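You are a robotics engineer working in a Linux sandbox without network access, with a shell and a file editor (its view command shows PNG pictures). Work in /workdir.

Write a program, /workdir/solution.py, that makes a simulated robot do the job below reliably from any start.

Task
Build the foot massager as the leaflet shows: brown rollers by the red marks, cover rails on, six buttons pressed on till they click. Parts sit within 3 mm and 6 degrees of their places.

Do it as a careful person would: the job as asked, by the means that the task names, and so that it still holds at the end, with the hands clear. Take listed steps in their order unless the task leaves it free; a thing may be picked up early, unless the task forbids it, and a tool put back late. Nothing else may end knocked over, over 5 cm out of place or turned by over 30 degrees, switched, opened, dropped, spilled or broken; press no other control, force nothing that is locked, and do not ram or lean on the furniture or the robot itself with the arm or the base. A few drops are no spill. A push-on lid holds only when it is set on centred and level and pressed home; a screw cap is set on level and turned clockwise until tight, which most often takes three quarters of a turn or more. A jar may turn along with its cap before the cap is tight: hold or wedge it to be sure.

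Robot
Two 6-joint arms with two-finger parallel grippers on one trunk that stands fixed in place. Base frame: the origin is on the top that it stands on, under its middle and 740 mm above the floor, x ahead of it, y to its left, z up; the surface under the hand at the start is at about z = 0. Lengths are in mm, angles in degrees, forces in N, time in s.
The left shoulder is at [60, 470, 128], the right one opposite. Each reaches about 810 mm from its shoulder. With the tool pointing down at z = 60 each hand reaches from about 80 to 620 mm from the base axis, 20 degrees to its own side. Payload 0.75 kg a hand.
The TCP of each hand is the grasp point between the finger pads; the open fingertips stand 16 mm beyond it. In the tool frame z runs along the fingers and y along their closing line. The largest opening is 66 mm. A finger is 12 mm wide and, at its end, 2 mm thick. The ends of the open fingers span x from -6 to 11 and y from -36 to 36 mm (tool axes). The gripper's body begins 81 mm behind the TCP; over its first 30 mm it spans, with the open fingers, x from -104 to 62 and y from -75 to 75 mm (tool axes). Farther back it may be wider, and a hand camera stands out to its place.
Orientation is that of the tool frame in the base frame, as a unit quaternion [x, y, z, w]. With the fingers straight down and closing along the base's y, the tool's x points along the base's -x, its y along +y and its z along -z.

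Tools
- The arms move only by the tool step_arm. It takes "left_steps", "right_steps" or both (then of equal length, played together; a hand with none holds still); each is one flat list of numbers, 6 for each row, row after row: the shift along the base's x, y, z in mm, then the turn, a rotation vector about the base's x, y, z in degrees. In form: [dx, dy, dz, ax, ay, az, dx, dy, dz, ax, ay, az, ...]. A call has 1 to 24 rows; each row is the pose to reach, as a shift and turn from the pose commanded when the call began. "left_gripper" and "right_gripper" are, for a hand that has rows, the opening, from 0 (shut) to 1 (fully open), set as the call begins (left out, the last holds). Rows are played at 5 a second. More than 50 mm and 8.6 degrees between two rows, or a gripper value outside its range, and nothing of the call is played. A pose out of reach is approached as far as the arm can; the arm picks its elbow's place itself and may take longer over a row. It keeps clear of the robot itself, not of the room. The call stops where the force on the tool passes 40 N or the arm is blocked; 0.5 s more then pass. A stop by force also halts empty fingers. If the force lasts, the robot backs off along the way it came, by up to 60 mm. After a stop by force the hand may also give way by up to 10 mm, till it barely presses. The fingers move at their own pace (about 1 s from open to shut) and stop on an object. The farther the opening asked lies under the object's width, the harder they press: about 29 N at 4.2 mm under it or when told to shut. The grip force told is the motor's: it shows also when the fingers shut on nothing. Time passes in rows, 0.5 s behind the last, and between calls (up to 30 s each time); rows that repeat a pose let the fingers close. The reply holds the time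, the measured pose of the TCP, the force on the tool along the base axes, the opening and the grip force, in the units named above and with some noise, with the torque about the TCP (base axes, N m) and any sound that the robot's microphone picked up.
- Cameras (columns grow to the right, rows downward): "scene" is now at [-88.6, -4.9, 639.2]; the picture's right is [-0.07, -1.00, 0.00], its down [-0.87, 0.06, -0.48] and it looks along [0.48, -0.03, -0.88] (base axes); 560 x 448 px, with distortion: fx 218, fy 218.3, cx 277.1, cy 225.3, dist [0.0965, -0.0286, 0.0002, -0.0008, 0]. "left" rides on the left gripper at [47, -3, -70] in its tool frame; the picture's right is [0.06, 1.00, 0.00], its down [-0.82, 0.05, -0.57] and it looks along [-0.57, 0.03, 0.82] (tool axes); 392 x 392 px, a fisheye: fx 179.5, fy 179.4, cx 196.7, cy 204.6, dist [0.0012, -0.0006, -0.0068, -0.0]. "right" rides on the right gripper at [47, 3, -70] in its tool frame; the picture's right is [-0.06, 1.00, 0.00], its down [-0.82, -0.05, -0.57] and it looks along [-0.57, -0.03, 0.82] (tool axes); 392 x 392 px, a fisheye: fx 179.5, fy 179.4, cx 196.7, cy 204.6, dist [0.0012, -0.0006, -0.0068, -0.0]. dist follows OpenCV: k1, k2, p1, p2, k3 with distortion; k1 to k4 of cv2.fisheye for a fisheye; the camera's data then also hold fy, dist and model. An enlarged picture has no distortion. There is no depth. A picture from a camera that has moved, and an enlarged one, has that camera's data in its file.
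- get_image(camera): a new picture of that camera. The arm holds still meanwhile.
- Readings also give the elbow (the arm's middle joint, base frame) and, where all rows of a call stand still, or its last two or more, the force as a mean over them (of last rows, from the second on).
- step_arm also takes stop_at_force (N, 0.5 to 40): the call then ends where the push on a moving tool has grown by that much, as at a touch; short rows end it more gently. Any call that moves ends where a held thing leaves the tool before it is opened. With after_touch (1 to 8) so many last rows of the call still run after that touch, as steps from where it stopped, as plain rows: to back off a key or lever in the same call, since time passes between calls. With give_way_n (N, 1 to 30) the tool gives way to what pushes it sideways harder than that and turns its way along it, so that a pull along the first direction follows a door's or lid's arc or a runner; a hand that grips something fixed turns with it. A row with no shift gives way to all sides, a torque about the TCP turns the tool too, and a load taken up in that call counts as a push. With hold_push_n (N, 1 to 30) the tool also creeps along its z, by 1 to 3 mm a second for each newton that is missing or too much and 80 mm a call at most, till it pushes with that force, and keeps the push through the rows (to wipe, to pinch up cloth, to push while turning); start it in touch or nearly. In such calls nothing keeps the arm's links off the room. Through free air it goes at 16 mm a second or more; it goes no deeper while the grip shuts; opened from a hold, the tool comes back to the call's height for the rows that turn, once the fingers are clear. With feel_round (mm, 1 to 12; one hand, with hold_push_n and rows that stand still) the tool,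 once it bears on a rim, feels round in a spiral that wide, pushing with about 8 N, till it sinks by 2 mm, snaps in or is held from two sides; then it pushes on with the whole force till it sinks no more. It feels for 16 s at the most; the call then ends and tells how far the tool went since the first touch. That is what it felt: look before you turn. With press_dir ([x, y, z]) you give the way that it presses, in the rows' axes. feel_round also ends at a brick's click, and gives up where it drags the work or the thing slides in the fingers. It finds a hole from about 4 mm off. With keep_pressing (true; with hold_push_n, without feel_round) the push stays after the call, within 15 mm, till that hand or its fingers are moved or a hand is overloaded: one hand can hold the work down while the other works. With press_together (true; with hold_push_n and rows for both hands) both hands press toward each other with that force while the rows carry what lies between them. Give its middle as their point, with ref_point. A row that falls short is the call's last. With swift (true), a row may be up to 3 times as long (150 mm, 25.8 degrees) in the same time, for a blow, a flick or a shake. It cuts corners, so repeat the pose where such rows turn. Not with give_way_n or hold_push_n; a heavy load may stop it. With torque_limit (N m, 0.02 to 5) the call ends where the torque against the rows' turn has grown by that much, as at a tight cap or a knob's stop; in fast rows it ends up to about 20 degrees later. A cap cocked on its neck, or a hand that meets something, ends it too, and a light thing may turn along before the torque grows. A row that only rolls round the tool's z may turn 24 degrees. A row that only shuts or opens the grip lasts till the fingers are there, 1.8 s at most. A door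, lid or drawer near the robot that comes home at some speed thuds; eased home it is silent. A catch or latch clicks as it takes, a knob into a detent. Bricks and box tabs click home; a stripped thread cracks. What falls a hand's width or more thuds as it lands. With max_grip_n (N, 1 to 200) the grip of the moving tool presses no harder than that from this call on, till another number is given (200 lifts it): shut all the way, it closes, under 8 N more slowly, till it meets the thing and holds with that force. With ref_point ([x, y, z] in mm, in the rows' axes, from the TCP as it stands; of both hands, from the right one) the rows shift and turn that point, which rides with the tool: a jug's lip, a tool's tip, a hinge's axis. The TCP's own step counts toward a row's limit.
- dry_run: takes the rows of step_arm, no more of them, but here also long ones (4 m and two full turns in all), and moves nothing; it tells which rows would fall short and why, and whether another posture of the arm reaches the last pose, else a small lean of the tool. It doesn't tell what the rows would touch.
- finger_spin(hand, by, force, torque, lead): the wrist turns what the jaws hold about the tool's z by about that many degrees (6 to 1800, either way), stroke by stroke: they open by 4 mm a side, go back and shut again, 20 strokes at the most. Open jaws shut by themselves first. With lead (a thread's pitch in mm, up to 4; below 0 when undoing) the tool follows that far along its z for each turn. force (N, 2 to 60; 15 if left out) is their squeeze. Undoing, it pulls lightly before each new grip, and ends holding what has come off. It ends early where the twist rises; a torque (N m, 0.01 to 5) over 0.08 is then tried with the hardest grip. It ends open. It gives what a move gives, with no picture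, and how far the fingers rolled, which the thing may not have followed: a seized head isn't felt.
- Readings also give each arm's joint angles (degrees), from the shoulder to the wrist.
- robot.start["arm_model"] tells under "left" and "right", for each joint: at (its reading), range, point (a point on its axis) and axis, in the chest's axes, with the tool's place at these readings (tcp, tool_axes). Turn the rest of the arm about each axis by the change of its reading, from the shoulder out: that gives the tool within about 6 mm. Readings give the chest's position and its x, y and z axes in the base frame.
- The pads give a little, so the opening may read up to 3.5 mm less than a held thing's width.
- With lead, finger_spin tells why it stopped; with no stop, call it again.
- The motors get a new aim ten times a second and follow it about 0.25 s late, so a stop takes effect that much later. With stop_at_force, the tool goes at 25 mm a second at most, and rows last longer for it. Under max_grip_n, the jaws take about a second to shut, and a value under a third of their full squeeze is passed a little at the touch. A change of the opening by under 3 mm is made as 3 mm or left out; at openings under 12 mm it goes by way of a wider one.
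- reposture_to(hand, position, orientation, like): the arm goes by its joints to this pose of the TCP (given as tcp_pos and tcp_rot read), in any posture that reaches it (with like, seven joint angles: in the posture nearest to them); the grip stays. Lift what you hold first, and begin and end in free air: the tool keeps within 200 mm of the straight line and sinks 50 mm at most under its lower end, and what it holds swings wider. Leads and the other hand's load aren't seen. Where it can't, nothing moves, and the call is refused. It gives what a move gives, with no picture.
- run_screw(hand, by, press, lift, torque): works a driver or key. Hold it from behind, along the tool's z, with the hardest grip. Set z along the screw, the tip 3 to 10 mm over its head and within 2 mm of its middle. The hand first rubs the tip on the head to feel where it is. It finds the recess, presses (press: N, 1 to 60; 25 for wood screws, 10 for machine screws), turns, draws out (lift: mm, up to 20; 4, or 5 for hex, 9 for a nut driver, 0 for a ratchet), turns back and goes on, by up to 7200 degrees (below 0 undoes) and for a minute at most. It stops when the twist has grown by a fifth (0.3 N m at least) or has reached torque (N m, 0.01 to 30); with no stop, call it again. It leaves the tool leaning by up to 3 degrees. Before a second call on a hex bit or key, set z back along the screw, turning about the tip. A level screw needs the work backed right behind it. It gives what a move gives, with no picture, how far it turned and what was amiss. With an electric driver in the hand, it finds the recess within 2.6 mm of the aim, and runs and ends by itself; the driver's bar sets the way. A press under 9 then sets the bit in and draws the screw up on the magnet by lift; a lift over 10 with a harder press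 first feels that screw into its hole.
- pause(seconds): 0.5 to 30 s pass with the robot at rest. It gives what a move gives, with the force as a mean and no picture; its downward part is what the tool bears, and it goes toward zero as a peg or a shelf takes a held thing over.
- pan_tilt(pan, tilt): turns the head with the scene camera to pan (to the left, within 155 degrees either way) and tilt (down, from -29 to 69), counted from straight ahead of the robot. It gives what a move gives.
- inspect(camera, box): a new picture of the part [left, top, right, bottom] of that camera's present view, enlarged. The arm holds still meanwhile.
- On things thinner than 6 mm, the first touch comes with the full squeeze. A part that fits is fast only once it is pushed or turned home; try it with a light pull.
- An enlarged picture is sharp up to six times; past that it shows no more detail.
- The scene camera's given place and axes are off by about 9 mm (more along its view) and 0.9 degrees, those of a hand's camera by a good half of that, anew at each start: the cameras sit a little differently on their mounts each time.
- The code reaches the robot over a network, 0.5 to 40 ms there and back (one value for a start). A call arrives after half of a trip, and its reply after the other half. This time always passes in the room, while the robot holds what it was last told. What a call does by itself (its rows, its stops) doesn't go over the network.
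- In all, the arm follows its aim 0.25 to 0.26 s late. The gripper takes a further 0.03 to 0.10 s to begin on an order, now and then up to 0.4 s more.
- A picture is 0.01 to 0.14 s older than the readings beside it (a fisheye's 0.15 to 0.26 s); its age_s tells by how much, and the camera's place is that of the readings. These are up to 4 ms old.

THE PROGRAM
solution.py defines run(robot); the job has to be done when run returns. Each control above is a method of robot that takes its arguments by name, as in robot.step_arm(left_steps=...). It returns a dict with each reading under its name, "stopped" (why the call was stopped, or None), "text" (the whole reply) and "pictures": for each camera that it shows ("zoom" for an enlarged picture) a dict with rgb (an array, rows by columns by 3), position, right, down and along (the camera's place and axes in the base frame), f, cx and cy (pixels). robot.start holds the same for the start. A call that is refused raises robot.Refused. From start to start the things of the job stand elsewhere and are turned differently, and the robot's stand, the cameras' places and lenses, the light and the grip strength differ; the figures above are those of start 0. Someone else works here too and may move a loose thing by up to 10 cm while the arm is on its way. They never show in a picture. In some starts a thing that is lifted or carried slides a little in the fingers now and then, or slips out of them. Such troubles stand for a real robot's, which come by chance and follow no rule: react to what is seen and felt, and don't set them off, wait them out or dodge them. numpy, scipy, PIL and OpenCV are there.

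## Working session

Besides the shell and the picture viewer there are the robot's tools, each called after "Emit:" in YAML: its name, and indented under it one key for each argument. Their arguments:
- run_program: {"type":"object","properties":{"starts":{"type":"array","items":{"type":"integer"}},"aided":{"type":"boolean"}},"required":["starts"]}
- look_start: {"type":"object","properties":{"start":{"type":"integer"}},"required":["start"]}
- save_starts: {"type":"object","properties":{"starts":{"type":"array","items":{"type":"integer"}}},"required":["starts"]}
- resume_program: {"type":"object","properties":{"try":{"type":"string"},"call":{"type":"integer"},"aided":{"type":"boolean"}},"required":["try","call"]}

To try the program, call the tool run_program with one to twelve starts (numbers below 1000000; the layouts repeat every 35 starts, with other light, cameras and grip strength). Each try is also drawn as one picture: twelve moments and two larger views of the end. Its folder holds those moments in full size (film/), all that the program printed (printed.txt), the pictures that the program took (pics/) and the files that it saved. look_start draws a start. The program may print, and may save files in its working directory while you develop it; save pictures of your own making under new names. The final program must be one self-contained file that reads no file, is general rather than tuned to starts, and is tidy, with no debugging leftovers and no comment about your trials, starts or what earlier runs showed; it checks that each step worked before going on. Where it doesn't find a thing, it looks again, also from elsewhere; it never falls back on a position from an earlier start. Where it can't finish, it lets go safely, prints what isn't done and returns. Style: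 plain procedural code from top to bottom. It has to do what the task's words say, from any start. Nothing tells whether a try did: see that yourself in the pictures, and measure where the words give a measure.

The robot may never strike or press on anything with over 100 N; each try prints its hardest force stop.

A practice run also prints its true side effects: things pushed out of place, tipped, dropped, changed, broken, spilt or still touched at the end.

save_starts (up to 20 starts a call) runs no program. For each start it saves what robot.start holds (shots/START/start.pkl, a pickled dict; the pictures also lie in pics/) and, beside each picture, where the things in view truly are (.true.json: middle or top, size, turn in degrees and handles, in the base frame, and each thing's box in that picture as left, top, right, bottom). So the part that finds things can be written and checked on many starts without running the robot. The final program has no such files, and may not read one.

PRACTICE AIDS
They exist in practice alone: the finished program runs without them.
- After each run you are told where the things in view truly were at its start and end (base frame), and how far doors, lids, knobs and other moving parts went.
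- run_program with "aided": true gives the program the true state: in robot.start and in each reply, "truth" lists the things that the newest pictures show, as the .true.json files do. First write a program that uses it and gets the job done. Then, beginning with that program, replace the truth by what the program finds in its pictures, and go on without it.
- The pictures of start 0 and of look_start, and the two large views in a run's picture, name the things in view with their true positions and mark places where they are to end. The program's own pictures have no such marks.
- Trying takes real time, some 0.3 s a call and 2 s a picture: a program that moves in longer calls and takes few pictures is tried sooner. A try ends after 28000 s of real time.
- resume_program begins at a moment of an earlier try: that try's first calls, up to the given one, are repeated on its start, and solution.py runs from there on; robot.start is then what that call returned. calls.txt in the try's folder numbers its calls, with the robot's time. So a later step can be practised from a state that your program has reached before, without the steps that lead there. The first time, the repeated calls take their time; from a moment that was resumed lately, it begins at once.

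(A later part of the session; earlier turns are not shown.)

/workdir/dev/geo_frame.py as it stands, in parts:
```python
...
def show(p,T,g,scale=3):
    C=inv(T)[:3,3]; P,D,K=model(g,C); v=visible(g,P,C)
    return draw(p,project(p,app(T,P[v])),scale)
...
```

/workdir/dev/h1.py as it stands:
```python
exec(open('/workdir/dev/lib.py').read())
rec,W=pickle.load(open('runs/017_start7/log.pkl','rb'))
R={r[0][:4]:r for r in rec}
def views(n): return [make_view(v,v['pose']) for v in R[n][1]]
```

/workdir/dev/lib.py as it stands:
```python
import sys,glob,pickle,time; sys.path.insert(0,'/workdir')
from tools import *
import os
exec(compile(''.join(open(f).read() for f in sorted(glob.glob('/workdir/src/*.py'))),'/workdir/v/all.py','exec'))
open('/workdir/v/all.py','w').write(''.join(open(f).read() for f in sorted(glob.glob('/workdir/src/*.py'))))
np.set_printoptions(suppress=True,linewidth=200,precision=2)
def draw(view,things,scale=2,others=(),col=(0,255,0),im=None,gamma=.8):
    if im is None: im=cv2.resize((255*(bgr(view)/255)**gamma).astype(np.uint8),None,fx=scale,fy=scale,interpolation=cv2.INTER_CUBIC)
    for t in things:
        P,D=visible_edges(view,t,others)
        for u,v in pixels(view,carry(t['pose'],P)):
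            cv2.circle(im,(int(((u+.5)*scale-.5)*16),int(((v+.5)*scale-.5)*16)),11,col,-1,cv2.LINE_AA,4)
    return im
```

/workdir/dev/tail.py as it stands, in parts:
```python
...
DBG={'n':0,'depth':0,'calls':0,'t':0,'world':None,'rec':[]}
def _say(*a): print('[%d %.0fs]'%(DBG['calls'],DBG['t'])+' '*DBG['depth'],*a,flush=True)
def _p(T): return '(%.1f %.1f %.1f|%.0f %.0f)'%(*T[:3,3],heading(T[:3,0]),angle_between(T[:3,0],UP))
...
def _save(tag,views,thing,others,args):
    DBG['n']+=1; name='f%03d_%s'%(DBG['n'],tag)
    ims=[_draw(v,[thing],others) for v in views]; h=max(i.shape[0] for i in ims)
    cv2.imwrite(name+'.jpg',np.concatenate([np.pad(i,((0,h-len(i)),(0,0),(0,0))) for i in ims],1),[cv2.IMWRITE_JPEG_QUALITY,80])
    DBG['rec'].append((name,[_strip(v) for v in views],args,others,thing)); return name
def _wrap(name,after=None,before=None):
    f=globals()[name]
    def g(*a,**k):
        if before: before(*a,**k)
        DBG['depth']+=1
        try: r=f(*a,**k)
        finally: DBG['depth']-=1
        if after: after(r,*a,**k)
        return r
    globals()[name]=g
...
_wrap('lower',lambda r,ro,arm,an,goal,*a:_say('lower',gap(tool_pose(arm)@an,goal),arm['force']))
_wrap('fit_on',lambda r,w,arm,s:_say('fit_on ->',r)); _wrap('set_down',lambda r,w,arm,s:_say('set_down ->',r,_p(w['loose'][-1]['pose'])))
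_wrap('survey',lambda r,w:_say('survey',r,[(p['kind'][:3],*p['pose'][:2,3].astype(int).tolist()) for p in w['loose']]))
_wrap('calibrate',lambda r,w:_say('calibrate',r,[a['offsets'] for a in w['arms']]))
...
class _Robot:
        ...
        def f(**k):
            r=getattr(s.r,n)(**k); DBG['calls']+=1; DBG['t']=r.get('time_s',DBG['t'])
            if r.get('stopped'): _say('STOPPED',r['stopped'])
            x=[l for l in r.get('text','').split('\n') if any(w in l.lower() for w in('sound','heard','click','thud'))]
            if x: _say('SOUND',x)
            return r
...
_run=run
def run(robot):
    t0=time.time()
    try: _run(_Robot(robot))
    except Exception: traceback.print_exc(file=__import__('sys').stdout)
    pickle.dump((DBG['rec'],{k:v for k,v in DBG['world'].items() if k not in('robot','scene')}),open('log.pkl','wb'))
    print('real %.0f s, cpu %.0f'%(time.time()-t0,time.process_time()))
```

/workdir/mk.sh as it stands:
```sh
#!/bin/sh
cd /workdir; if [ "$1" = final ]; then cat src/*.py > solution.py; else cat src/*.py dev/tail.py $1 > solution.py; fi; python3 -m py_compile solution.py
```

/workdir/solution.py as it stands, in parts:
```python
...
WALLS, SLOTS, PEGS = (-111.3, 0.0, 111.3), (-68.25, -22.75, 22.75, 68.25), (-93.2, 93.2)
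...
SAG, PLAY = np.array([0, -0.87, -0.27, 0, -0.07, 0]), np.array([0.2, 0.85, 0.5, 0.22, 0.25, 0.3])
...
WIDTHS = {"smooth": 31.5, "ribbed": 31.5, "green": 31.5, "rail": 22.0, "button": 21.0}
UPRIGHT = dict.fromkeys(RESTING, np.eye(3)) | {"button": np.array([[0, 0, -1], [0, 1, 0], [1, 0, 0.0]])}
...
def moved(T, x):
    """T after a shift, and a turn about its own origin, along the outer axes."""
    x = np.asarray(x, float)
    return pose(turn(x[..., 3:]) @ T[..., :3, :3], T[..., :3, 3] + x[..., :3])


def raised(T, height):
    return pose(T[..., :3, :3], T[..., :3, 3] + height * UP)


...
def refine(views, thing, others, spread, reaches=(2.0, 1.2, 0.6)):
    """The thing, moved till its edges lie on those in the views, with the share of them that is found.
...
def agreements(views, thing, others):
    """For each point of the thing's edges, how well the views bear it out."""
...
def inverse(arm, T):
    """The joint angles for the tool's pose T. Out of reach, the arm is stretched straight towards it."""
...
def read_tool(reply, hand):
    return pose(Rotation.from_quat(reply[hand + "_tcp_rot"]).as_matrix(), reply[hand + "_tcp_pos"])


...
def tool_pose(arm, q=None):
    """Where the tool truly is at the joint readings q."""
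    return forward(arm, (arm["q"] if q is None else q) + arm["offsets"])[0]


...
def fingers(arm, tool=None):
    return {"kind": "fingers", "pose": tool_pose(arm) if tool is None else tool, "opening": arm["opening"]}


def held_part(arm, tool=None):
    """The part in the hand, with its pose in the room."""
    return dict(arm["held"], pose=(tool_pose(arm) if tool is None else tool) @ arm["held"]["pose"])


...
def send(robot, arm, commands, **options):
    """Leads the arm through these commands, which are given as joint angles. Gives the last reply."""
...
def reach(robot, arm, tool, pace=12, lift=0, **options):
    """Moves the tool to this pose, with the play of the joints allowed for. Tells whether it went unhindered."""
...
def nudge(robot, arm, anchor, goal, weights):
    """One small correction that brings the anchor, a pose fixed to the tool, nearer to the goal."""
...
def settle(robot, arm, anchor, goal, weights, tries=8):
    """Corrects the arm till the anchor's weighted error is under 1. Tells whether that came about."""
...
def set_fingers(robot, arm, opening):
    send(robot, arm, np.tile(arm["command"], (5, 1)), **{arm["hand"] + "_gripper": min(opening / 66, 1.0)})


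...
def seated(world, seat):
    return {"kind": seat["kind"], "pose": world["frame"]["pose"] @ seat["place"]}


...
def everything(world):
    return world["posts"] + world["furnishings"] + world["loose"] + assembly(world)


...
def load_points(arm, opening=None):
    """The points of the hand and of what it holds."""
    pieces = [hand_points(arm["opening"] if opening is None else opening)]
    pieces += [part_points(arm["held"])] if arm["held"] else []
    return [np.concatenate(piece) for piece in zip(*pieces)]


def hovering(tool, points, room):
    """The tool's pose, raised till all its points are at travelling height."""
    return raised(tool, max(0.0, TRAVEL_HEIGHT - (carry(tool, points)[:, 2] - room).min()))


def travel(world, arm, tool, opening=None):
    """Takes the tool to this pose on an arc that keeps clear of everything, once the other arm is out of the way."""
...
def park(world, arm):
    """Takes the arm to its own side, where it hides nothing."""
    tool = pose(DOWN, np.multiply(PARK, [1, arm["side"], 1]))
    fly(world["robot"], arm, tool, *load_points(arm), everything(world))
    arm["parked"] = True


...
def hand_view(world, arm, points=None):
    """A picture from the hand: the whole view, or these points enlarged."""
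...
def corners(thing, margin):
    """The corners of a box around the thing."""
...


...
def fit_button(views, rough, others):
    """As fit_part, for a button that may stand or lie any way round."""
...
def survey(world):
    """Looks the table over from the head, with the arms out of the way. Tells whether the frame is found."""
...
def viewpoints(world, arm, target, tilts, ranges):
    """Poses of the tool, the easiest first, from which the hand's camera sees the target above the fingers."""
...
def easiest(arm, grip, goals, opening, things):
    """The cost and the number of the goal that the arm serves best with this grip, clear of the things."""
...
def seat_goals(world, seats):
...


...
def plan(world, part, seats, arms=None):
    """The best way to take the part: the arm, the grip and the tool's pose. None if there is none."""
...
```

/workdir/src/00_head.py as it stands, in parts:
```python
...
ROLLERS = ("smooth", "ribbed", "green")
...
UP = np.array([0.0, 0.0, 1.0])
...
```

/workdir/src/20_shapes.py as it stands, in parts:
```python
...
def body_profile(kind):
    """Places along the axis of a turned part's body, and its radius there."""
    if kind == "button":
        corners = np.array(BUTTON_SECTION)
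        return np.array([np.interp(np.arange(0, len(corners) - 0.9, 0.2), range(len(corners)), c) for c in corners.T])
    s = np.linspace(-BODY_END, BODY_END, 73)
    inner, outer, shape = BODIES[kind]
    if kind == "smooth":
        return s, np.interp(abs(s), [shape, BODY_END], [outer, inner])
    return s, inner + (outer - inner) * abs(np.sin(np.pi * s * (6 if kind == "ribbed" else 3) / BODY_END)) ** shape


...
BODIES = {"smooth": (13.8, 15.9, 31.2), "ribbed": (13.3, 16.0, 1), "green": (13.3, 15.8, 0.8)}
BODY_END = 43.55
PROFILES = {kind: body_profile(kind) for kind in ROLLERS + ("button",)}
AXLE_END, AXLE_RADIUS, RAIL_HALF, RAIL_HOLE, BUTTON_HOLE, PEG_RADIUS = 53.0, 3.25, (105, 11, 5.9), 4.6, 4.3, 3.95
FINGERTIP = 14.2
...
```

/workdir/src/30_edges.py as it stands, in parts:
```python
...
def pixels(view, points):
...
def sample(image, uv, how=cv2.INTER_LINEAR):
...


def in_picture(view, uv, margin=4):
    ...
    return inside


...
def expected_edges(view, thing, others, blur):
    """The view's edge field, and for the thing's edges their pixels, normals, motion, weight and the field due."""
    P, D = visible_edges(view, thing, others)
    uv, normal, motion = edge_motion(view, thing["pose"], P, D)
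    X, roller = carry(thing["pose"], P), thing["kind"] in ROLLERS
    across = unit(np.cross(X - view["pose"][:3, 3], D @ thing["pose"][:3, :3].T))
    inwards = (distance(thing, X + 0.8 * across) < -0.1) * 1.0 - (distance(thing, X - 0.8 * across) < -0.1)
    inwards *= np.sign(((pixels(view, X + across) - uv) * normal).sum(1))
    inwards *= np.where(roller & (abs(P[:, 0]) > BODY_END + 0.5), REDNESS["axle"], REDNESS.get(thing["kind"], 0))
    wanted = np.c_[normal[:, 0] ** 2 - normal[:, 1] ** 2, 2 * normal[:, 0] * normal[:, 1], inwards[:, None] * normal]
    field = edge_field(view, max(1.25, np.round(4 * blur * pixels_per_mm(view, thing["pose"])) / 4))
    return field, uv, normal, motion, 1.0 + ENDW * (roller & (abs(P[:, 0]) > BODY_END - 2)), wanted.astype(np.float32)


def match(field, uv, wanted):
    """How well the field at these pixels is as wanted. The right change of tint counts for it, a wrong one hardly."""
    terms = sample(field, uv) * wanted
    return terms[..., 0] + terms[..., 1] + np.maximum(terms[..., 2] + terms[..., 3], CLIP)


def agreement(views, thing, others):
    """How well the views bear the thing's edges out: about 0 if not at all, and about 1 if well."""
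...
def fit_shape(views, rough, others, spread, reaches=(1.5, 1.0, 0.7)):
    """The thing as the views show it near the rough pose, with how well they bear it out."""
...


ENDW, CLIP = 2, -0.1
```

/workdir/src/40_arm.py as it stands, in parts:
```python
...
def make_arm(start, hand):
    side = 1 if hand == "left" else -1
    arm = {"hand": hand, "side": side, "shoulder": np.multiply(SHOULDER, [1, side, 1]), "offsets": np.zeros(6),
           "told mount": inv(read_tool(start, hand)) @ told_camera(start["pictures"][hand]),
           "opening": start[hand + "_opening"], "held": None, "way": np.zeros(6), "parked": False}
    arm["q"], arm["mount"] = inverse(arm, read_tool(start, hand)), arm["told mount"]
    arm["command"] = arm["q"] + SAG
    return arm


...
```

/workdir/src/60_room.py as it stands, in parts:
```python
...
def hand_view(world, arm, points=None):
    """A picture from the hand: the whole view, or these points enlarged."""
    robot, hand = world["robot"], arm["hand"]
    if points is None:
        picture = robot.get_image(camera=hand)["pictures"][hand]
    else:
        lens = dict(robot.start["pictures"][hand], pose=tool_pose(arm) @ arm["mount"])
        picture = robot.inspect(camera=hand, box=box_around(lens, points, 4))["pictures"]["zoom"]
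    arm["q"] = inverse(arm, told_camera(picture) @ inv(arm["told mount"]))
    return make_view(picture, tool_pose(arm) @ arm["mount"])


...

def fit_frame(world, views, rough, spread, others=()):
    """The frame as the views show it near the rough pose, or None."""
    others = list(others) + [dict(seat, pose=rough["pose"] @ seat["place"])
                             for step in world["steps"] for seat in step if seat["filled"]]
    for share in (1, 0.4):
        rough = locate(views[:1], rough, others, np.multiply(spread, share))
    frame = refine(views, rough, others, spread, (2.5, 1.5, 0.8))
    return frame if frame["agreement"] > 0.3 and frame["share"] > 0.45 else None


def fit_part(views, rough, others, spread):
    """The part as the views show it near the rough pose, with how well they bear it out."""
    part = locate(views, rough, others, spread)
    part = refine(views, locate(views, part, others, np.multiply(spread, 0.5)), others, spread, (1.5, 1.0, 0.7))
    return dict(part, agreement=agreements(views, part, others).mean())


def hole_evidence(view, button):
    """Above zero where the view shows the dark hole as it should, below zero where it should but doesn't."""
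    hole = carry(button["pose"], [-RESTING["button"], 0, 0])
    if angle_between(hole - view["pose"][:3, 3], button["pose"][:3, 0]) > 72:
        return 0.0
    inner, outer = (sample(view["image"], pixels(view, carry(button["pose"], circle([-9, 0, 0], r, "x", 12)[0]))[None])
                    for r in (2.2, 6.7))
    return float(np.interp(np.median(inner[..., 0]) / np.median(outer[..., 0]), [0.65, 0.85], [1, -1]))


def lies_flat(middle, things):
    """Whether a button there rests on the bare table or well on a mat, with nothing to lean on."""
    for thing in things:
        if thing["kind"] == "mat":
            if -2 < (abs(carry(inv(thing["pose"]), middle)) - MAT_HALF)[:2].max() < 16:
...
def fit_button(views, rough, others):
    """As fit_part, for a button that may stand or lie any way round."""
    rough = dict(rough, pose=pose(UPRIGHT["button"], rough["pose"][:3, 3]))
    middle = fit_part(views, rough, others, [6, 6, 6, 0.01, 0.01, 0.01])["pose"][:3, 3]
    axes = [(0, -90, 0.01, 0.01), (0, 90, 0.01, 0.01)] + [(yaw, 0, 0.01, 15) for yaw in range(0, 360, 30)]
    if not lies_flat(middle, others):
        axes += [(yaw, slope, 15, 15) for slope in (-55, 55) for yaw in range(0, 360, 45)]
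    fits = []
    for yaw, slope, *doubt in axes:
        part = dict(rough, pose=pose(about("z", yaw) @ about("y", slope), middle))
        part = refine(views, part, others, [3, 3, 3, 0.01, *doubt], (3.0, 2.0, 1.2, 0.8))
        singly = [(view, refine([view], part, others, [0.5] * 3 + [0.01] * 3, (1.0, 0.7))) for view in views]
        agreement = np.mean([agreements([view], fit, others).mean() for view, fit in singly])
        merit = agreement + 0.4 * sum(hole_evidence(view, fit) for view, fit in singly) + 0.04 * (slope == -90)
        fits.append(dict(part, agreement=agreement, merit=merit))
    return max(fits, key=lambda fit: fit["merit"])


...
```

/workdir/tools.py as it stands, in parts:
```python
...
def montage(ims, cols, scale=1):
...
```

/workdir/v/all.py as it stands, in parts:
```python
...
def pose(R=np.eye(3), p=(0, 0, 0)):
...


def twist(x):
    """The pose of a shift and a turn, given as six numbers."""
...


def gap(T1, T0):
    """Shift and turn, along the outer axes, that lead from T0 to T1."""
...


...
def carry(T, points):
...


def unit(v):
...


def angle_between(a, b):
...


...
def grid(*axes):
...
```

```bash
cd /workdir; export OMP_NUM_THREADS=1; cat > dev/h4.py <<'E'
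exec(open('/workdir/dev/h1.py').read())
rng=np.random.default_rng(1)
items=[(n,views(n),r) for n,r in R.items() if r[4]['kind'] in ROLLERS and norm(r[4]['pose'][:3,3])<30]
items=items[4:16]+items[-14:]
ims=[]
for n,V,(name,_,(rough,spread),others,res) in items:
    s=name
    for ENDW,CLIP in [(0,-.1),(3,-.1)]:
        fs=[fit_shape(V,dict(rough,pose=rough['pose']@pose(p=[x,0,0])),others,[2,.5,2,.01,4,1]) for x in (-14.5,-7.26,0,7.26,14.5)]
        fs.sort(key=lambda f:-f['agreement'])
        b=fs[0]; o=[f for f in fs if abs(f['pose'][0,3]-b['pose'][0,3])>2.5]
        s+=' | %s %.1f  %.2f  next %.2f'%(b['pose'][[0,2],3].round(1),angle_between(b['pose'][:3,0],UP),b['agreement'],o[0]['agreement'] if o else 0)
    print(s); ims.append(draw(V[0],[b],1,others))
cv2.imwrite('v/a.png',montage(ims[-12:],6,.8))
E
python3 dev/h4.py
```

```text
f028_smooth | [3.1 3.8] 90.7  0.90  next 0.67 | [3.1 3.8] 90.7  0.87  next 0.60
f030_smooth | [3.1 4.6] 91.5  0.78  next 0.49 | [3.1 4.6] 91.4  0.84  next 0.36
f035_ribbed | [1.6 2.5] 90.3  0.83  next 0.61 | [1.6 2.5] 90.4  0.91  next 0.51
f036_ribbed | [1.6 2.6] 89.9  0.57  next 0.37 | [1.6 2.6] 90.0  0.69  next 0.46
f037_ribbed | [1.7 2.5] 90.5  0.86  next 0.69 | [1.7 2.5] 90.5  0.91  next 0.54
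f041_ribbed | [2.  4.4] 90.3  0.92  next 0.71 | [2.  4.4] 90.3  0.96  next 0.50
f042_ribbed | [1.6 4.8] 90.6  0.60  next 0.46 | [1.6 4.8] 90.7  0.68  next 0.43
f044_ribbed | [1.9 4.4] 90.3  0.56  next 0.41 | [1.9 4.4] 90.3  0.62  next 0.45
f049_ribbed | [3.8 4.2] 89.1  0.89  next 0.72 | [3.8 4. ] 89.6  0.97  next 0.61
f050_ribbed | [3.9 5. ] 87.6  0.46  next 0.41 | [3.8 4.4] 88.7  0.49  next 0.45
f051_ribbed | [3.9 4.2] 90.2  0.77  next 0.61 | [4.2 6.7] 90.0  0.84  next 0.51
f055_ribbed | [3.3 3.7] 89.7  0.84  next 0.67 | [3.3 3.7] 89.7  0.87  next 0.52
f120_green | [-10.8   3.7] 89.9  0.97  next 0.66 | [-10.8   3.7] 89.9  0.99  next 0.41
f125_ribbed | [2.4 2.9] 89.9  0.90  next 0.66 | [2.4 2.9] 89.9  0.97  next 0.55
f126_ribbed | [2.3 2.9] 89.9  0.73  next 0.61 | [2.3 2.9] 89.9  0.74  next 0.60
f128_ribbed | [1.9 3.3] 90.3  0.60  next 0.44 | [1.9 3.3] 90.3  0.74  next 0.46
f133_ribbed | [3.6 3.3] 96.7  0.83  next 0.70 | [3.6 3.3] 96.7  0.86  next 0.65
f134_ribbed | [3.5 3.3] 96.7  0.62  next 0.60 | [3.5 3.3] 96.7  0.63  next 0.50
f136_ribbed | [3.5 4. ] 94.1  0.51  next 0.50 | [3.4 3.2] 96.8  0.66  next 0.41
f138_ribbed | [3.4 4.4] 94.4  0.88  next 0.75 | [3.4 4.5] 94.2  0.95  next 0.65
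f142_ribbed | [3.2 5.5] 94.1  0.91  next 0.75 | [3.2 5.5] 94.1  0.98  next 0.66
f143_ribbed | [-4.2  4.8] 93.4  0.66  next 0.64 | [-4.4  5. ] 91.9  0.52  next 0.51
f145_ribbed | [2.9 4. ] 96.8  0.88  next 0.72 | [2.9 4. ] 96.8  0.95  next 0.58
f149_ribbed | [2.8 5.7] 94.8  0.91  next 0.65 | [2.8 5.8] 94.8  1.00  next 0.55
f150_ribbed | [2.6 5.8] 94.4  0.66  next 0.65 | [2.7 5.7] 94.3  0.66  next 0.49
f152_ribbed | [2.7 5.8] 94.3  0.52  next 0.45 | [2.7 5.8] 94.3  0.59  next 0.39
```

```bash
cd /workdir; export OMP_NUM_THREADS=1; python3 - <<'E'
p='src/30_edges.py'; s=open(p).read()
s=s.replace("1.0 + ENDW * (roller","1.0 + 3 * (roller").replace("terms[..., 3], CLIP)","terms[..., 3], -0.1)").replace("\n\nENDW, CLIP = 2, -0.1\n","\n")
open(p,'w').write(s)

p='src/60_room.py'; s=open(p).read()
old=s[s.index('def fit_frame('):s.index('def hole_evidence(')]
new='''def fit_frame(world, views, rough, spread, others=()):
    """The frame as the views show it near the rough pose, or None."""
    parts = [{"kind": seat["kind"], "pose": seat["place"]} for step in world["steps"] for seat in step if seat["filled"]]
    frame = fit_shape(views, dict(rough, parts=parts), others, spread, (2.5, 1.5, 0.8))
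    return frame if frame["agreement"] > 0.3 and frame["share"] > 0.5 else None


def axle_evidence(view, roller):
    """Above zero where the view shows the bare metal of the nearer axle end just beyond the body, else below."""
    eye = carry(inv(roller["pose"]), view["pose"][:3, 3])
    line = [np.sign(eye[0]) * np.array([x, 0, 0]) + r * unit(eye * [0, 1, 1]) for x, r in ((41, 14), (50, AXLE_RADIUS))]
    uv = pixels(view, carry(roller["pose"], np.add(np.array(line)[:, None], grid(*[(-0.8, 0, 0.8)] * 3))))
    body, axle = np.log(np.median(sample(view["image"], uv), 1) + 6).std(1)
    return float(np.interp(axle / (body + 0.01), [0.4, 0.9], [1, -1])) if in_picture(view, uv).all() else 0.0


def with_merit(views, part):
    bonus = np.mean([axle_evidence(view, part) for view in views]) if part["kind"] in ROLLERS else 0
    return dict(part, merit=part["agreement"] + 0.1 * bonus)


def fit_part(views, rough, others, spread):
    """The part as the views show it near the rough pose. A roller is also tried one rib further each way."""
    fits = [fit_shape(views, rough, others, spread)]
    if rough["kind"] in RIBS and spread[0] > 2:
        fits += [fit_shape(views, dict(rough, pose=fits[0]["pose"] @ pose(p=[x, 0, 0])), others, np.divide(spread, 2))
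                 for x in np.multiply(RIBS[rough["kind"]], [-1, 1])]
    return max((with_merit(views, fit) for fit in fits), key=lambda fit: fit["merit"])


'''
s=s.replace(old,new)
s=s.replace('''        agreement = np.mean([agreements([view], fit, others).mean() for view, fit in singly])
        merit = agreement + 0.4 * sum(hole_evidence(view, fit) for view, fit in singly) + 0.04 * (slope == -90)
        fits.append(dict(part, agreement=agreement, merit=merit))''','''        borne = np.mean([agreement([view], fit, others) for view, fit in singly])
        merit = borne + 0.4 * sum(hole_evidence(view, fit) for view, fit in singly) + 0.04 * (slope == -90)
        fits.append(dict(part, agreement=borne, merit=merit))''')
s=s.replace('lens = dict(robot.start["pictures"][hand], pose=','lens = dict(arm["lens"], pose=')
open(p,'w').write(s)
p='src/40_arm.py'; s=open(p).read()
s=s.replace('''"offsets": np.zeros(6),
''','''"offsets": np.zeros(6),
           "lens": start["pictures"][hand],
''')
open(p,'w').write(s)
p='src/20_shapes.py'; s=open(p).read()
s=s.replace('''BODY_END = 43.55
''','''BODY_END = 43.55
RIBS = {"ribbed": BODY_END / 6, "green": BODY_END / 3}
''').replace('np.pi * s * (6 if kind == "ribbed" else 3) / BODY_END','np.pi * s / RIBS[kind]')
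open(p,'w').write(s)
E
cat > dev/h4.py <<'E'
exec(open('/workdir/dev/h1.py').read())
rng=np.random.default_rng(1)
items=[(n,views(n),r) for n,r in R.items() if r[4]['kind'] in ROLLERS and norm(r[4]['pose'][:3,3])<30]
items=items[:16]+items[-18:]
for n,V,(name,_,(rough,spread),others,res) in items:
    b=max([fit_part(V,dict(rough,pose=rough['pose']@pose(p=[x,0,0])),others,[2.1,.5,2,.01,4,1]) for x in (-7,0,7)],key=lambda f:f['merit'])
    fs=[fit_part(V,dict(rough,pose=b['pose']@twist(rng.normal(size=6)*[4,.3,3,0,5,1])),others,[4,.7,3,.01,6,1.5]) for k in range(3)]
    print(name,b['pose'][[0,2],3].round(1),'%.2f %.2f'%(b['agreement'],axle_evidence(V[0],b)),[round(axle_evidence(V[0],dict(b,pose=b['pose']@pose(p=[x,0,0]))),1) for x in(-7.3,7.3)],np.array([gap(f['pose'],b['pose'])[[0,2,4]] for f in fs]).round(1).ravel())
E
python3 dev/h4.py
```

```text
f019_smooth [2.  2.3] 0.90 1.00 [-1.0, -0.7] [-0.1 -0.3  0.5 -0.  -0.1  0.2  0.   0.1 -0.2]
f020_smooth [2.  2.4] 0.87 1.00 [-1.0, -0.7] [-0. -0.  0. -0. -0.  0. -0. -0.  0.]
f022_smooth [2.1 3. ] 0.93 1.00 [-1.0, -0.8] [-0. -0.  0. -0. -0.  0. -0. -0.  0.]
f027_smooth [3.1 3.4] 1.03 1.00 [-1.0, -1.0] [-0. -0. -0. -0. -0. -0.  0.  0. -0.]
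f028_smooth [3.1 3.9] 0.87 1.00 [0.1, -1.0] [-0.  -0.2 -0.2 -0.9 -4.5 -3.5  0.   0.   0. ]
f030_smooth [3.1 4.5] 0.82 1.00 [-1.0, -1.0] [ 1.   6.3 12.4  0.   0.  -0.   0.   0.  -0. ]
f035_ribbed [1.6 2.5] 0.92 1.00 [-1.0, -1.0] [ 0. -0. -0. -0.  0. -0.  0.  0. -0.]
f036_ribbed [1.6 2.6] 0.69 1.00 [-1.0, -1.0] [-0.   0.7  1.6  0.  -0.  -0.   0.  -0.1 -0.2]
f037_ribbed [1.7 2.5] 0.91 1.00 [-1.0, -1.0] [-0.  0. -0. -0.  0. -0. -0.  0. -0.]
f041_ribbed [2.  4.4] 0.96 1.00 [0.8, -1.0] [ 0. -0.  0. -0.  0.  0. -0. -0.  0.]
f042_ribbed [1.6 4.8] 0.68 1.00 [-1.0, -1.0] [ 0. -0. -0.  0. -0.  0.  0. -0.  0.]
f044_ribbed [1.9 4.4] 0.63 1.00 [-1.0, -1.0] [ 0. -0.  0. -0.  0. -0.  0.  0.  0.]
f049_ribbed [3.8 4.2] 0.97 1.00 [-1.0, -1.0] [-0.  -0.1 -0.4  0.1  0.5  1.4 -0.  -0.1 -0.5]
f050_ribbed [3.9 4.5] 0.50 1.00 [-1.0, -1.0] [-4.6  5.8 -0.8 -0.1 -0.5 -2.1  0.1  0.6  0.6]
f051_ribbed [3.9 4.2] 0.83 1.00 [-1.0, -1.0] [-0.   0.  -0.1  0.3  2.6 -0.1 -0.   0.  -0.1]
f055_ribbed [3.3 3.7] 0.87 1.00 [-1.0, -1.0] [-0.  -0.   0.   0.5  2.4  1.7  0.4  2.2  1.6]
f110_green [2.7 3.6] 1.22 1.00 [1.0, -1.0] [ 0.  0. -0.  0. -0.  0. -0. -0.  0.]
f112_green [2.5 3.6] 1.17 1.00 [-1.0, -1.0] [ 0. -0. -0. -0. -0.  0.  0. -0. -0.]
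f117_green [-10.7   3.6] 0.97 1.00 [-1.0, -0.5] [ 0.   0.  -0.1  0.  -0.   0.  -0.1 -0.   0.3]
f118_green [-10.8   3.5] 1.06 1.00 [-1.0, -1.0] [ 0. -0.  0. -0. -0.  0. -0. -0.  0.]
f120_green [-10.8   3.7] 0.99 1.00 [-1.0, -1.0] [-0.  0. -0.  0.  0. -0.  0.  0. -0.]
f125_ribbed [2.4 2.9] 0.97 1.00 [-1.0, -1.0] [-0.  0. -0. -0.  0. -0. -0.  0. -0.]
f126_ribbed [2.2 2.3] 0.77 1.00 [-0.4, -0.9] [-0.  -0.1 -0.1 -0.  -1.9 -0.7  0.1  0.5  2.2]
f128_ribbed [1.9 3.3] 0.74 1.00 [-1.0, -1.0] [-0.  0. -0. -0.  0. -0. -0.  0. -0.]
f133_ribbed [3.6 3.3] 0.86 1.00 [-1.0, -1.0] [-0. -0.  0. -0. -0.  0. -0. -0.  0.]
f134_ribbed [3.5 3.3] 0.63 1.00 [-1.0, -1.0] [-0.  -0.   0.  -3.1 -4.   9.7 -3.2 -3.9  9.6]
f136_ribbed [3.4 3.2] 0.66 1.00 [0.4, -1.0] [ 0. -0.  0.  0. -0.  0.  0. -0.  0.]
f138_ribbed [3.4 3.2] 0.95 1.00 [-1.0, -1.0] [ 0.  -0.   0.   0.1  1.3  2.   0.  -0.   0. ]
f142_ribbed [3.1 4.1] 0.97 1.00 [-1.0, -1.0] [-0.  -0.   0.  -0.  -0.   0.   0.1  1.4  2.6]
f143_ribbed [3.  4.1] 0.66 1.00 [-1.0, -1.0] [-4.2 -2.7  8.2 -4.2 -2.8  8.2 -2.9 -4.4 10.6]
f145_ribbed [2.9 4. ] 0.95 1.00 [-1.0, -1.0] [-0.  0.  0.  0.  0.  0.  0.  0.  0.]
f149_ribbed [2.8 5.8] 1.00 1.00 [-1.0, -1.0] [-0.  -0.1 -0.1 -0.  -0.2 -0.3 -0.  -0.2 -0.2]
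f150_ribbed [2.6 5.8] 0.66 1.00 [-1.0, -1.0] [ 0.  -0.  -0.1  0.  -0.1 -0.1  0.  -0.1  0.1]
f152_ribbed [2.6 4.7] 0.63 1.00 [1.0, -1.0] [ 0.  -0.   0.  -0.   0.  -0.   0.1  1.1  3.1]
```

```bash
cd /workdir; export OMP_NUM_THREADS=1; sed -n '897,904p' runs/017_start7/calls.txt | cut -c1-150
cat > src/80_job.py <<'E'
# ---------------------------------------------------------------- taking a part

def spread_of(kind, shift, swing):
    """How far a part's pose may be off; the roll of a turned part doesn't show."""
    if kind == "button":
        return [shift / 4, shift, shift, 0.01, 0.01, 0.01]
    return [shift] * 3 + [swing / 2 if kind == "rail" else 0.01, swing, swing]


def hover_over(world, arm, tool, opening=None):
    points, room = load_points(arm, opening)
    return travel(world, arm, hovering(tool, points, room), opening)


def examine(world, part, job):
    """Looks at a loose part from the hand and corrects its pose. Tells whether it is there."""
    arm, views, opening = job["arm"], [], WIDTHS[part["kind"]] + 12
    others = [thing for thing in everything(world) if thing is not part]
    if part["kind"] == "button":
        for tool in viewpoints(world, arm, part["pose"][:3, 3], (-25, -15), (190,))[:1]:
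            travel(world, arm, tool, opening)
            views.append(hand_view(world, arm, corners(part, 12)))
    hover_over(world, arm, job["pose"] @ inv(job["grip"]), opening)
    views.append(hand_view(world, arm, corners(part, 12)))
    if part["kind"] == "button":
        for mat in [thing for thing in others if thing["kind"] == "mat"]:
            fit = fit_shape(views, mat, [part], [3, 3, 1, 0.1, 0.1, 0.5])
            mat["pose"] = fit["pose"] if fit["share"] > 0.5 and fit["count"] > 20 else mat["pose"]
        found = fit_button(views, part, others)
    else:
        found = fit_part(views, part, others + [fingers(arm)], spread_of(part["kind"], 5, 5))
    if found["agreement"] < 0.6:
        return False
    part["pose"] = found["pose"]
    return True


def look_at_held(world, arm):
    """Measures how the part sits in the fingers. Tells whether it is there."""
    part, kind, hand = arm["held"], arm["held"]["kind"], [fingers(arm, np.eye(4))]
    if abs(arm["opening"] - WIDTHS[kind] + 1.5) > 3:
        return False
    if kind == "rail":
        targets = [None] + [carry(held_part(arm)["pose"], grid([x - 16, x + 16], [-16, 16], [-10, 10])) for x in PEGS]
    else:
        targets = [corners(held_part(arm), 6)]
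    views = [dict(hand_view(world, arm, points), pose=arm["mount"]) for points in targets]
    steady = refine(views, part, hand, spread_of(kind, 0.7, 0.7), (1.5, 1.0, 0.7))
    steady = with_merit(views, dict(steady, agreement=agreement(views, steady, hand)))
    free = fit_part(views, part, hand, np.multiply(spread_of(kind, 4, 6), [1, 1 if kind == "button" else 0.2, 1, 1, 1, 0.3]))
    found = free if free["merit"] > steady["merit"] + 0.06 else steady
    if found["merit"] > 0.5:
        arm["held"] = {"kind": kind, "pose": found["pose"]}
    return found["merit"] > 0.5


def take(world, part, seats):
    """Picks the part up. Gives the job that it was taken for, or None where that failed."""
    robot, kind, job = world["robot"], part["kind"], plan(world, part, seats)
    if job is None or not examine(world, part, job):
        return None
    job = plan(world, part, seats)
    if job is None:
        return None
    arm, grip, others = job["arm"], job["grip"], [thing for thing in everything(world) if thing is not part]
    target = dict(part, pose=job["pose"])
    hover_over(world, arm, target["pose"] @ inv(grip), WIDTHS[kind] + 12)
    if not reach(robot, arm, raised(target["pose"] @ inv(grip), 24)):
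        return None
    view = hand_view(world, arm, corners(target, 8))
    if kind == "button":
        level = dict(target, pose=pose(UPRIGHT[kind], target["pose"][:3, 3]))
        found = fit_part([view], level, others + [fingers(arm)], spread_of(kind, 2, 0))
        target = dict(found, pose=pose(target["pose"][:3, :3], found["pose"][:3, 3]))
    else:
        target = fit_part([view], target, others + [fingers(arm)], spread_of(kind, 2, 1.5))
    if target["agreement"] < 0.55:
        return None
    reach(robot, arm, raised(target["pose"] @ inv(grip), 3), 6)
    settle(robot, arm, grip, target["pose"], [0.8, 0.8, 0.8, 0.5, 0.5, 0.5], 4)
    held = inv(tool_pose(arm)) @ target["pose"]
    set_fingers(robot, arm, 0)
    world["loose"] = [thing for thing in world["loose"] if thing is not part]
    arm["held"] = {"kind": kind, "pose": pose(grip[:3, :3], held[:3, 3] * [1, 0, 1])}
    reach(robot, arm, raised(tool_pose(arm), 30), 8)
    return job if look_at_held(world, arm) else None


# ---------------------------------------------------------------- putting a part in its place

def lower(robot, arm, anchor, goal, step=4):
    """Lowers the anchor to the goal, or till it bears on something. Gives the height that is left."""
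    weights, heights = np.array([1, 1, 1, 0.5, 0.5, 0.7]), []
    for _ in range(20):
        heights.append((tool_pose(arm) @ anchor)[2, 3] - goal[2, 3])
        if heights[-1] < 0.6 or len(heights) > 3 and heights[-4] - heights[-1] < 1.5:
            break
        if nudge(robot, arm, anchor, raised(goal, max(heights[-1] - step, -0.4)), weights)["stopped"]:
            break
    return (tool_pose(arm) @ anchor)[2, 3] - goal[2, 3]


def let_go(world, arm):
    """Opens the fingers a little and draws them up and away."""
    kind, arm["held"] = arm["held"]["kind"], None
    set_fingers(world["robot"], arm, WIDTHS[kind] + 5)
    reach(world["robot"], arm, raised(tool_pose(arm), 30), 6)


def look_at_frame(world, arm, spread):
    """Measures where the frame stands, from the hand. Tells whether it is there."""
    views = [hand_view(world, arm)]
    frame = fit_frame(world, views, world["frame"], spread, [fingers(arm)] + ([held_part(arm)] if arm["held"] else []))
    world["frame"] = frame or world["frame"]
    return frame is not None


def run(robot):
    pass


E
python3 - <<'E'
p='dev/tail.py'; s=open(p).read()
s=s.replace('''_wrap('fit_on',lambda r,w,arm,s:_say('fit_on ->',r)); _wrap('set_down',lambda r,w,arm,s:_say('set_down ->',r,_p(w['loose'][-1]['pose'])))
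''','''_wrap('fit_on',lambda r,w,arm,s:_say('fit_on ->',r)); _wrap('set_down',lambda r,w,arm,s:_say('set_down ->',r,r and _p(w['loose'][-1]['pose'])))
_wrap('look_at_held',lambda r,w,arm:_say('held',r,_p(arm['held']['pose']),'open',arm['opening']))
''').replace("    f=globals()[name]\n","    if name not in globals(): return\n    f=globals()[name]\n")
s=s.replace("    try: _run(_Robot(robot))","    try: globals().get('experiment',_run)(_Robot(robot))")
s+='''def _restore(robot,blob):
    import base64,zlib
    W=pickle.loads(zlib.decompress(base64.b64decode(blob))); W['robot']=robot; DBG['world']=W
    for a in W['arms']:
        a['lens']=dict(a['lens'],rgb=np.zeros((392,392,3),np.uint8))
    return W
'''
open(p,'w').write(s)
E
cat > dev/blob17.py <<'E'
exec(open('/workdir/dev/h1.py').read())
import base64,zlib
for a in W['arms']:
    v=[v for r in rec for v in r[1] if v.get('model')=='fisheye' and abs(v['pose'][1,3])<900]
for a,n in zip(W['arms'],['f002','f008']): a['lens']={k:x for k,x in R[n][1][0].items() if k!='rgb'}; a['held']=None; a['parked']=False
for s in W['steps'][5]: s['filled']=False
print([[s['filled'] for s in st] for st in W['steps']])
open('dev/blob17.txt','w').write('BLOB='+repr(base64.b64encode(zlib.compress(pickle.dumps(W))))+'\n')
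E
python3 dev/blob17.py; wc -c dev/blob17.txt
cat > dev/x1.py <<'E'
def experiment(robot):
    W=_restore(robot,BLOB)
    for a in W['arms']:
        a['q']=inverse(a,read_tool(robot.start,a['hand'])); a['command']=a['q']+SAG; a['opening']=robot.start[a['hand']+'_opening']
    survey(W)
    global grips
    g0=grips
    for th,nseat in ((22.5,4),(0,5)):
        def grips(kind):
            P,c=g0(kind); keep=abs(P[:,0,0]-np.sin(np.radians(th)))+abs(P[:,2,0]+np.cos(np.radians(th)))<.02
            return P[keep],c[keep]
        seats=[W['steps'][5][nseat]]
        ys=[seated(W,s)['pose'][:2,3] for s in W['steps'][5]]; print(np.array(ys).round())
        order=np.argsort([y[1] for y in ys]); seats=[W['steps'][5][order[0 if th else 1]]]
        parts=[p for p in W['loose'] if p['kind']=='button']
        jobs=sorted([(j,p) for p in parts for j in [plan(W,p,seats)] if j and j['direct']],key=lambda x:x[0]['cost'])
        job=take(W,jobs[0][1],seats); arm=job['arm']
        goals=seat_goals(W,seats); _,k=easiest(arm,arm['held']['pose'],goals,26,everything(W))
        place=inv(W['frame']['pose'])@goals[k]
        hover_over(W,arm,goals[k]@inv(arm['held']['pose']))
        look_at_held(W,arm); look_at_frame(W,arm,[4,4,2,.5,.5,2])
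        goal=W['frame']['pose']@place; tool=goal@inv(arm['held']['pose'])
        ex=unit(tool[:3,0]*[1,1,0]); ey=np.cross(UP,ex)
        reach(robot,arm,moved(tool,np.r_[-20*ex+15*UP,0,0,0]),6)
        look_at_held(W,arm); look_at_frame(W,arm,[1.5,1.5,1,.3,.3,.5])
        goal=W['frame']['pose']@place
        v=hand_view(W,arm,corners({'kind':'button','pose':raised(goal,-5)},3)); _save('peg',[v],W['frame'],[fingers(arm),held_part(arm)],(goal,None))
        anchor=arm['held']['pose']
        for dx,dy in [(0,0),(1,0),(2,0),(3,0),(-1,0),(-2,0),(-3,0),(0,1),(0,2),(0,-1),(0,-2),(0,0)]:
            g=moved(goal,np.r_[dx*ex+dy*ey,0,0,0])
            reach(robot,arm,raised(g,13)@inv(anchor),4)
            settle(robot,arm,anchor,raised(g,12),[2,2,.5,.3,.3,.05],6)
            out=[]
            for h in (9.5,7.5,5.5,4,4):
                nudge(robot,arm,anchor,raised(g,h),np.array([1,1,1,.3,.3,.05])); e=gap(tool_pose(arm)@anchor,goal)[:3]
                out.append('(%.1f %.1f %.1f F%.0f)'%(e@ex,e@ey,e[2],arm['force'][2]))
            print('TRIAL',th,dx,dy,*out)
            reach(robot,arm,raised(tool_pose(arm),14-e[2]),4)
        look_at_held(W,arm); anchor=arm['held']['pose']
        g=moved(goal,np.r_[(3*ey if th else 3*ex),0,0,0])
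        reach(robot,arm,raised(g,13)@inv(anchor),4); settle(robot,arm,anchor,raised(g,11.5),[2,2,.5,.3,.3,.05],6)
        r=send(robot,arm,np.tile(arm['command'],(2,1)),hold_push_n=16,feel_round=5,press_dir=[0,0,-1])
        e=gap(tool_pose(arm)@anchor,goal)[:3]; print('FEEL',e@ex,e@ey,e[2],r['text'])
        r=send(robot,arm,np.tile(arm['command'],(4,1)));e=gap(tool_pose(arm)@anchor,goal)[:3]; print('after',e@ex,e@ey,e[2],arm['force'],arm['command']-arm['q']-SAG)
        look_at_held(W,arm); seats[0]['filled']=True; let_go(W,arm)
        v=hand_view(W,arm,corners({'kind':'button','pose':goal},8)); fit_part([v],{'kind':'button','pose':goal},[fingers(arm)],spread_of('button',3,0))
    for a in W['arms']: park(W,a)
E
cat src/*.py dev/tail.py dev/blob17.txt dev/x1.py > solution.py; python3 -m py_compile solution.py
```

```text
897 1351.0 s step_arm
898 1352.3 s step_arm
899 1353.6 s step_arm
900 1355.3 s step_arm
901 1358.3 s step_arm
902 1360.5 s step_arm
903 1363.8 s step_arm
904 1363.8 s inspect
[[True, True], [True, False], [True, True], [True, True], [True, True, True], [False, False, False, False, False, False]]
4105 dev/blob17.txt
```

Emit:
resume_program:
  try: "017_start7"
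  call: 901

```text
start 7: the program ran to its end; ended at 1874 s after 334 calls; force stops 0; side effects: none; picture: runs/018_start7/film.png
truly, at the start (base frame, mm): roller frame middle [308.0, 47.0, 29.0], turned -85.0 degrees; smooth foot roller middle [359.0, 272.0, 23.0], turned -91.0 degrees; ribbed foot roller middle [227.0, 275.0, 23.0], turned -91.0 degrees; knobbed foot roller middle [455.0, 249.0, 24.0], turned -91.0 degrees; ribbed foot roller middle [293.0, 274.0, 23.0], turned -91.0 degrees; smooth foot roller middle [323.0, -200.0, 23.0], turned -90.0 degrees; ribbed foot roller middle [455.0, -200.0, 23.0], turned -90.0 degrees; knobbed foot roller middle [195.0, -144.0, 21.0], turned -177.0 degrees; ribbed foot roller middle [389.0, -200.0, 23.0], turned -90.0 degrees; cover rail middle [327.0, 354.0, 14.0], turned -91.0 degrees; cover rail middle [328.0, 405.0, 14.0], turned -91.0 degrees; cover rail middle [355.0, -281.0, 14.0], turned -90.0 degrees; wooden button middle [230.0, -333.0, 17.0], turned -90.0 degrees; wooden button middle [280.0, -333.0, 17.0], turned -90.0 degrees; wooden button middle [330.0, -333.0, 17.0], turned -90.0 degrees; wooden button middle [380.0, -333.0, 17.0], turned -90.0 degrees
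truly, at the end (base frame, mm): roller frame middle [308.0, 46.0, 29.0], turned -85.0 degrees; smooth foot roller middle [235.0, 95.0, 31.0], turned -85.0 degrees; ribbed foot roller middle [372.0, 108.0, 31.0], turned -85.0 degrees; knobbed foot roller middle [326.0, 104.0, 31.0], turned 95.0 degrees; ribbed foot roller middle [281.0, 100.0, 31.0], turned -85.0 degrees; smooth foot roller middle [244.0, -16.0, 31.0], turned -85.0 degrees; ribbed foot roller middle [455.0, -200.0, 23.0], turned -90.0 degrees; knobbed foot roller middle [335.0, -7.0, 31.0], turned -85.0 degrees; ribbed foot roller middle [382.0, -3.0, 31.0], turned -85.0 degrees; cover rail middle [308.0, 47.0, 42.0], turned -85.0 degrees; cover rail middle [318.0, -65.0, 42.0], turned -85.0 degrees; cover rail middle [298.0, 157.0, 42.0], turned -85.0 degrees; wooden button middle [230.0, -333.0, 17.0], turned -90.0 degrees; wooden button middle [225.0, -72.0, 57.0], turned -117.0 degrees; wooden button middle [330.0, -333.0, 17.0], turned -90.0 degrees; wooden button middle [380.0, -333.0, 17.0], turned -90.0 degrees
.23 -0.53]
TRIAL 0 0 2 (-0.1 1.9 10.5 F0) (-0.4 2.2 8.2 F2) (0.1 2.1 7.0 F2) (0.6 2.5 6.5 F9) (1.0 2.8 6.4 F10)
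[288 1800s] settle False [-0.25 -0.69 -0.43 -0.33  0.22  0.02]
TRIAL 0 0 -1 (0.7 -1.2 10.2 F1) (0.4 -1.1 10.0 F1) (-0.3 -1.1 6.9 F2) (0.0 -0.7 6.6 F3) (0.5 -0.2 6.5 F10)
[297 1813s] settle True [ 0.05  0.12 -0.83 -0.22  0.22  0.02]
TRIAL 0 0 -2 (-0.1 -1.7 10.1 F2) (0.2 -1.6 9.5 F-0) (-0.8 -2.7 7.3 F1) (-0.5 -2.5 7.0 F2) (0.2 -1.7 6.7 F4)
[310 1834s] settle False [-0.43 -0.41 -1.22 -0.35  0.22 -0.43]
TRIAL 0 0 0 (-0.5 -0.4 10.5 F2) (0.3 1.0 8.7 F2) (-0.0 0.8 6.3 F4) (0.4 1.2 6.1 F9) (0.2 0.8 6.2 F4)
[317 1843s]  f023_button (1.5 -0.1 11.2|-166 180) moved [-1.79  0.02  2.88 -0.    0.    0.  ] agr 0.87
[317 1843s] held True (1.5 -0.1 11.2|-166 180) open 19.2
[324 1852s] settle False [ 1.1   0.78  0.13  0.03  0.   -0.17]
[325 1857s] STOPPED stopped in row 2 (right hand): it sank and bears again, or is held from two sides; the commanded pose is now the measured one
FEEL 7.786799333522768 0.7485915324553662 -4.705349960740627 time_s: 1856.7
left_tcp_pos: [264.9, 418.6, 283.6]
left_tcp_rot: [-0.001, 1.0, -0.007, 0.008]
left_wrist_force: [-0.1, 0.0, 0.3]
left_mean force: [-0.18, -0.03, 0.14]
left_ft_torque: [0.0, -0.02, 0.0]
left_opening: 26.8
left_finger_force: 0.1
left_joint angles: [13.5, -27.5, 0.0, 105.7, 0.6, 100.9, 13.7]
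left_elbow: [-24.1, 489.9, 422.0]
right_tcp_pos: [414.7, -51.2, 63.4]
right_tcp_rot: [0.999, 0.046, 0.025, -0.006]
right_wrist_force: [1.2, 1.8, 2.8]
right_mean force: [3.76, 3.94, 8.55]
right_ft_torque: [0.0, 0.09, -0.03]
right_opening: 19.2
right_finger_force: 32.7
right_joint angles: [50.4, 41.8, 0.0, 57.6, -1.7, 78.2, -134.7]
right_elbow: [216.0, -282.2, 312.1]
right joints allow a turn about the tool's z of: [310.0, -40.0]
the right tool went since the first touch: [3.0, -0.1, -7.4]
chest position: [-0.0, 0.1, 127.9]
chest axes: [[1.0, 0.0, 0.0001], [0.0, 1.0, 0.0], [-0.0001, 0.0, 1.0]]
head pan, tilt: [0.0, 60.1]
stopped in row 2 (right hand): it sank and bears again, or is held from two sides; the commanded pose is now the measured one
after 7.9647419580344625 0.5329954754350029 -4.605693932928958 [1.54 1.73 1.65] [ 0.03  0.01 -0.   -0.   -0.01  0.03]
[327 1858s]  f024_button (3.9 -0.4 10.9|25 180) moved [ 2.43 -0.24 -0.25  0.   -0.   -0.  ] agr 0.98
[327 1858s] held True (3.9 -0.4 10.9|25 180) open 19.2
[330 1863s] f025_button (399.0 -59.0 56.7|-49 0) moved [-6.79 -2.57 -0.09 -0.    0.   -0.  ] agr 0.45
real 252 s, cpu 10
```

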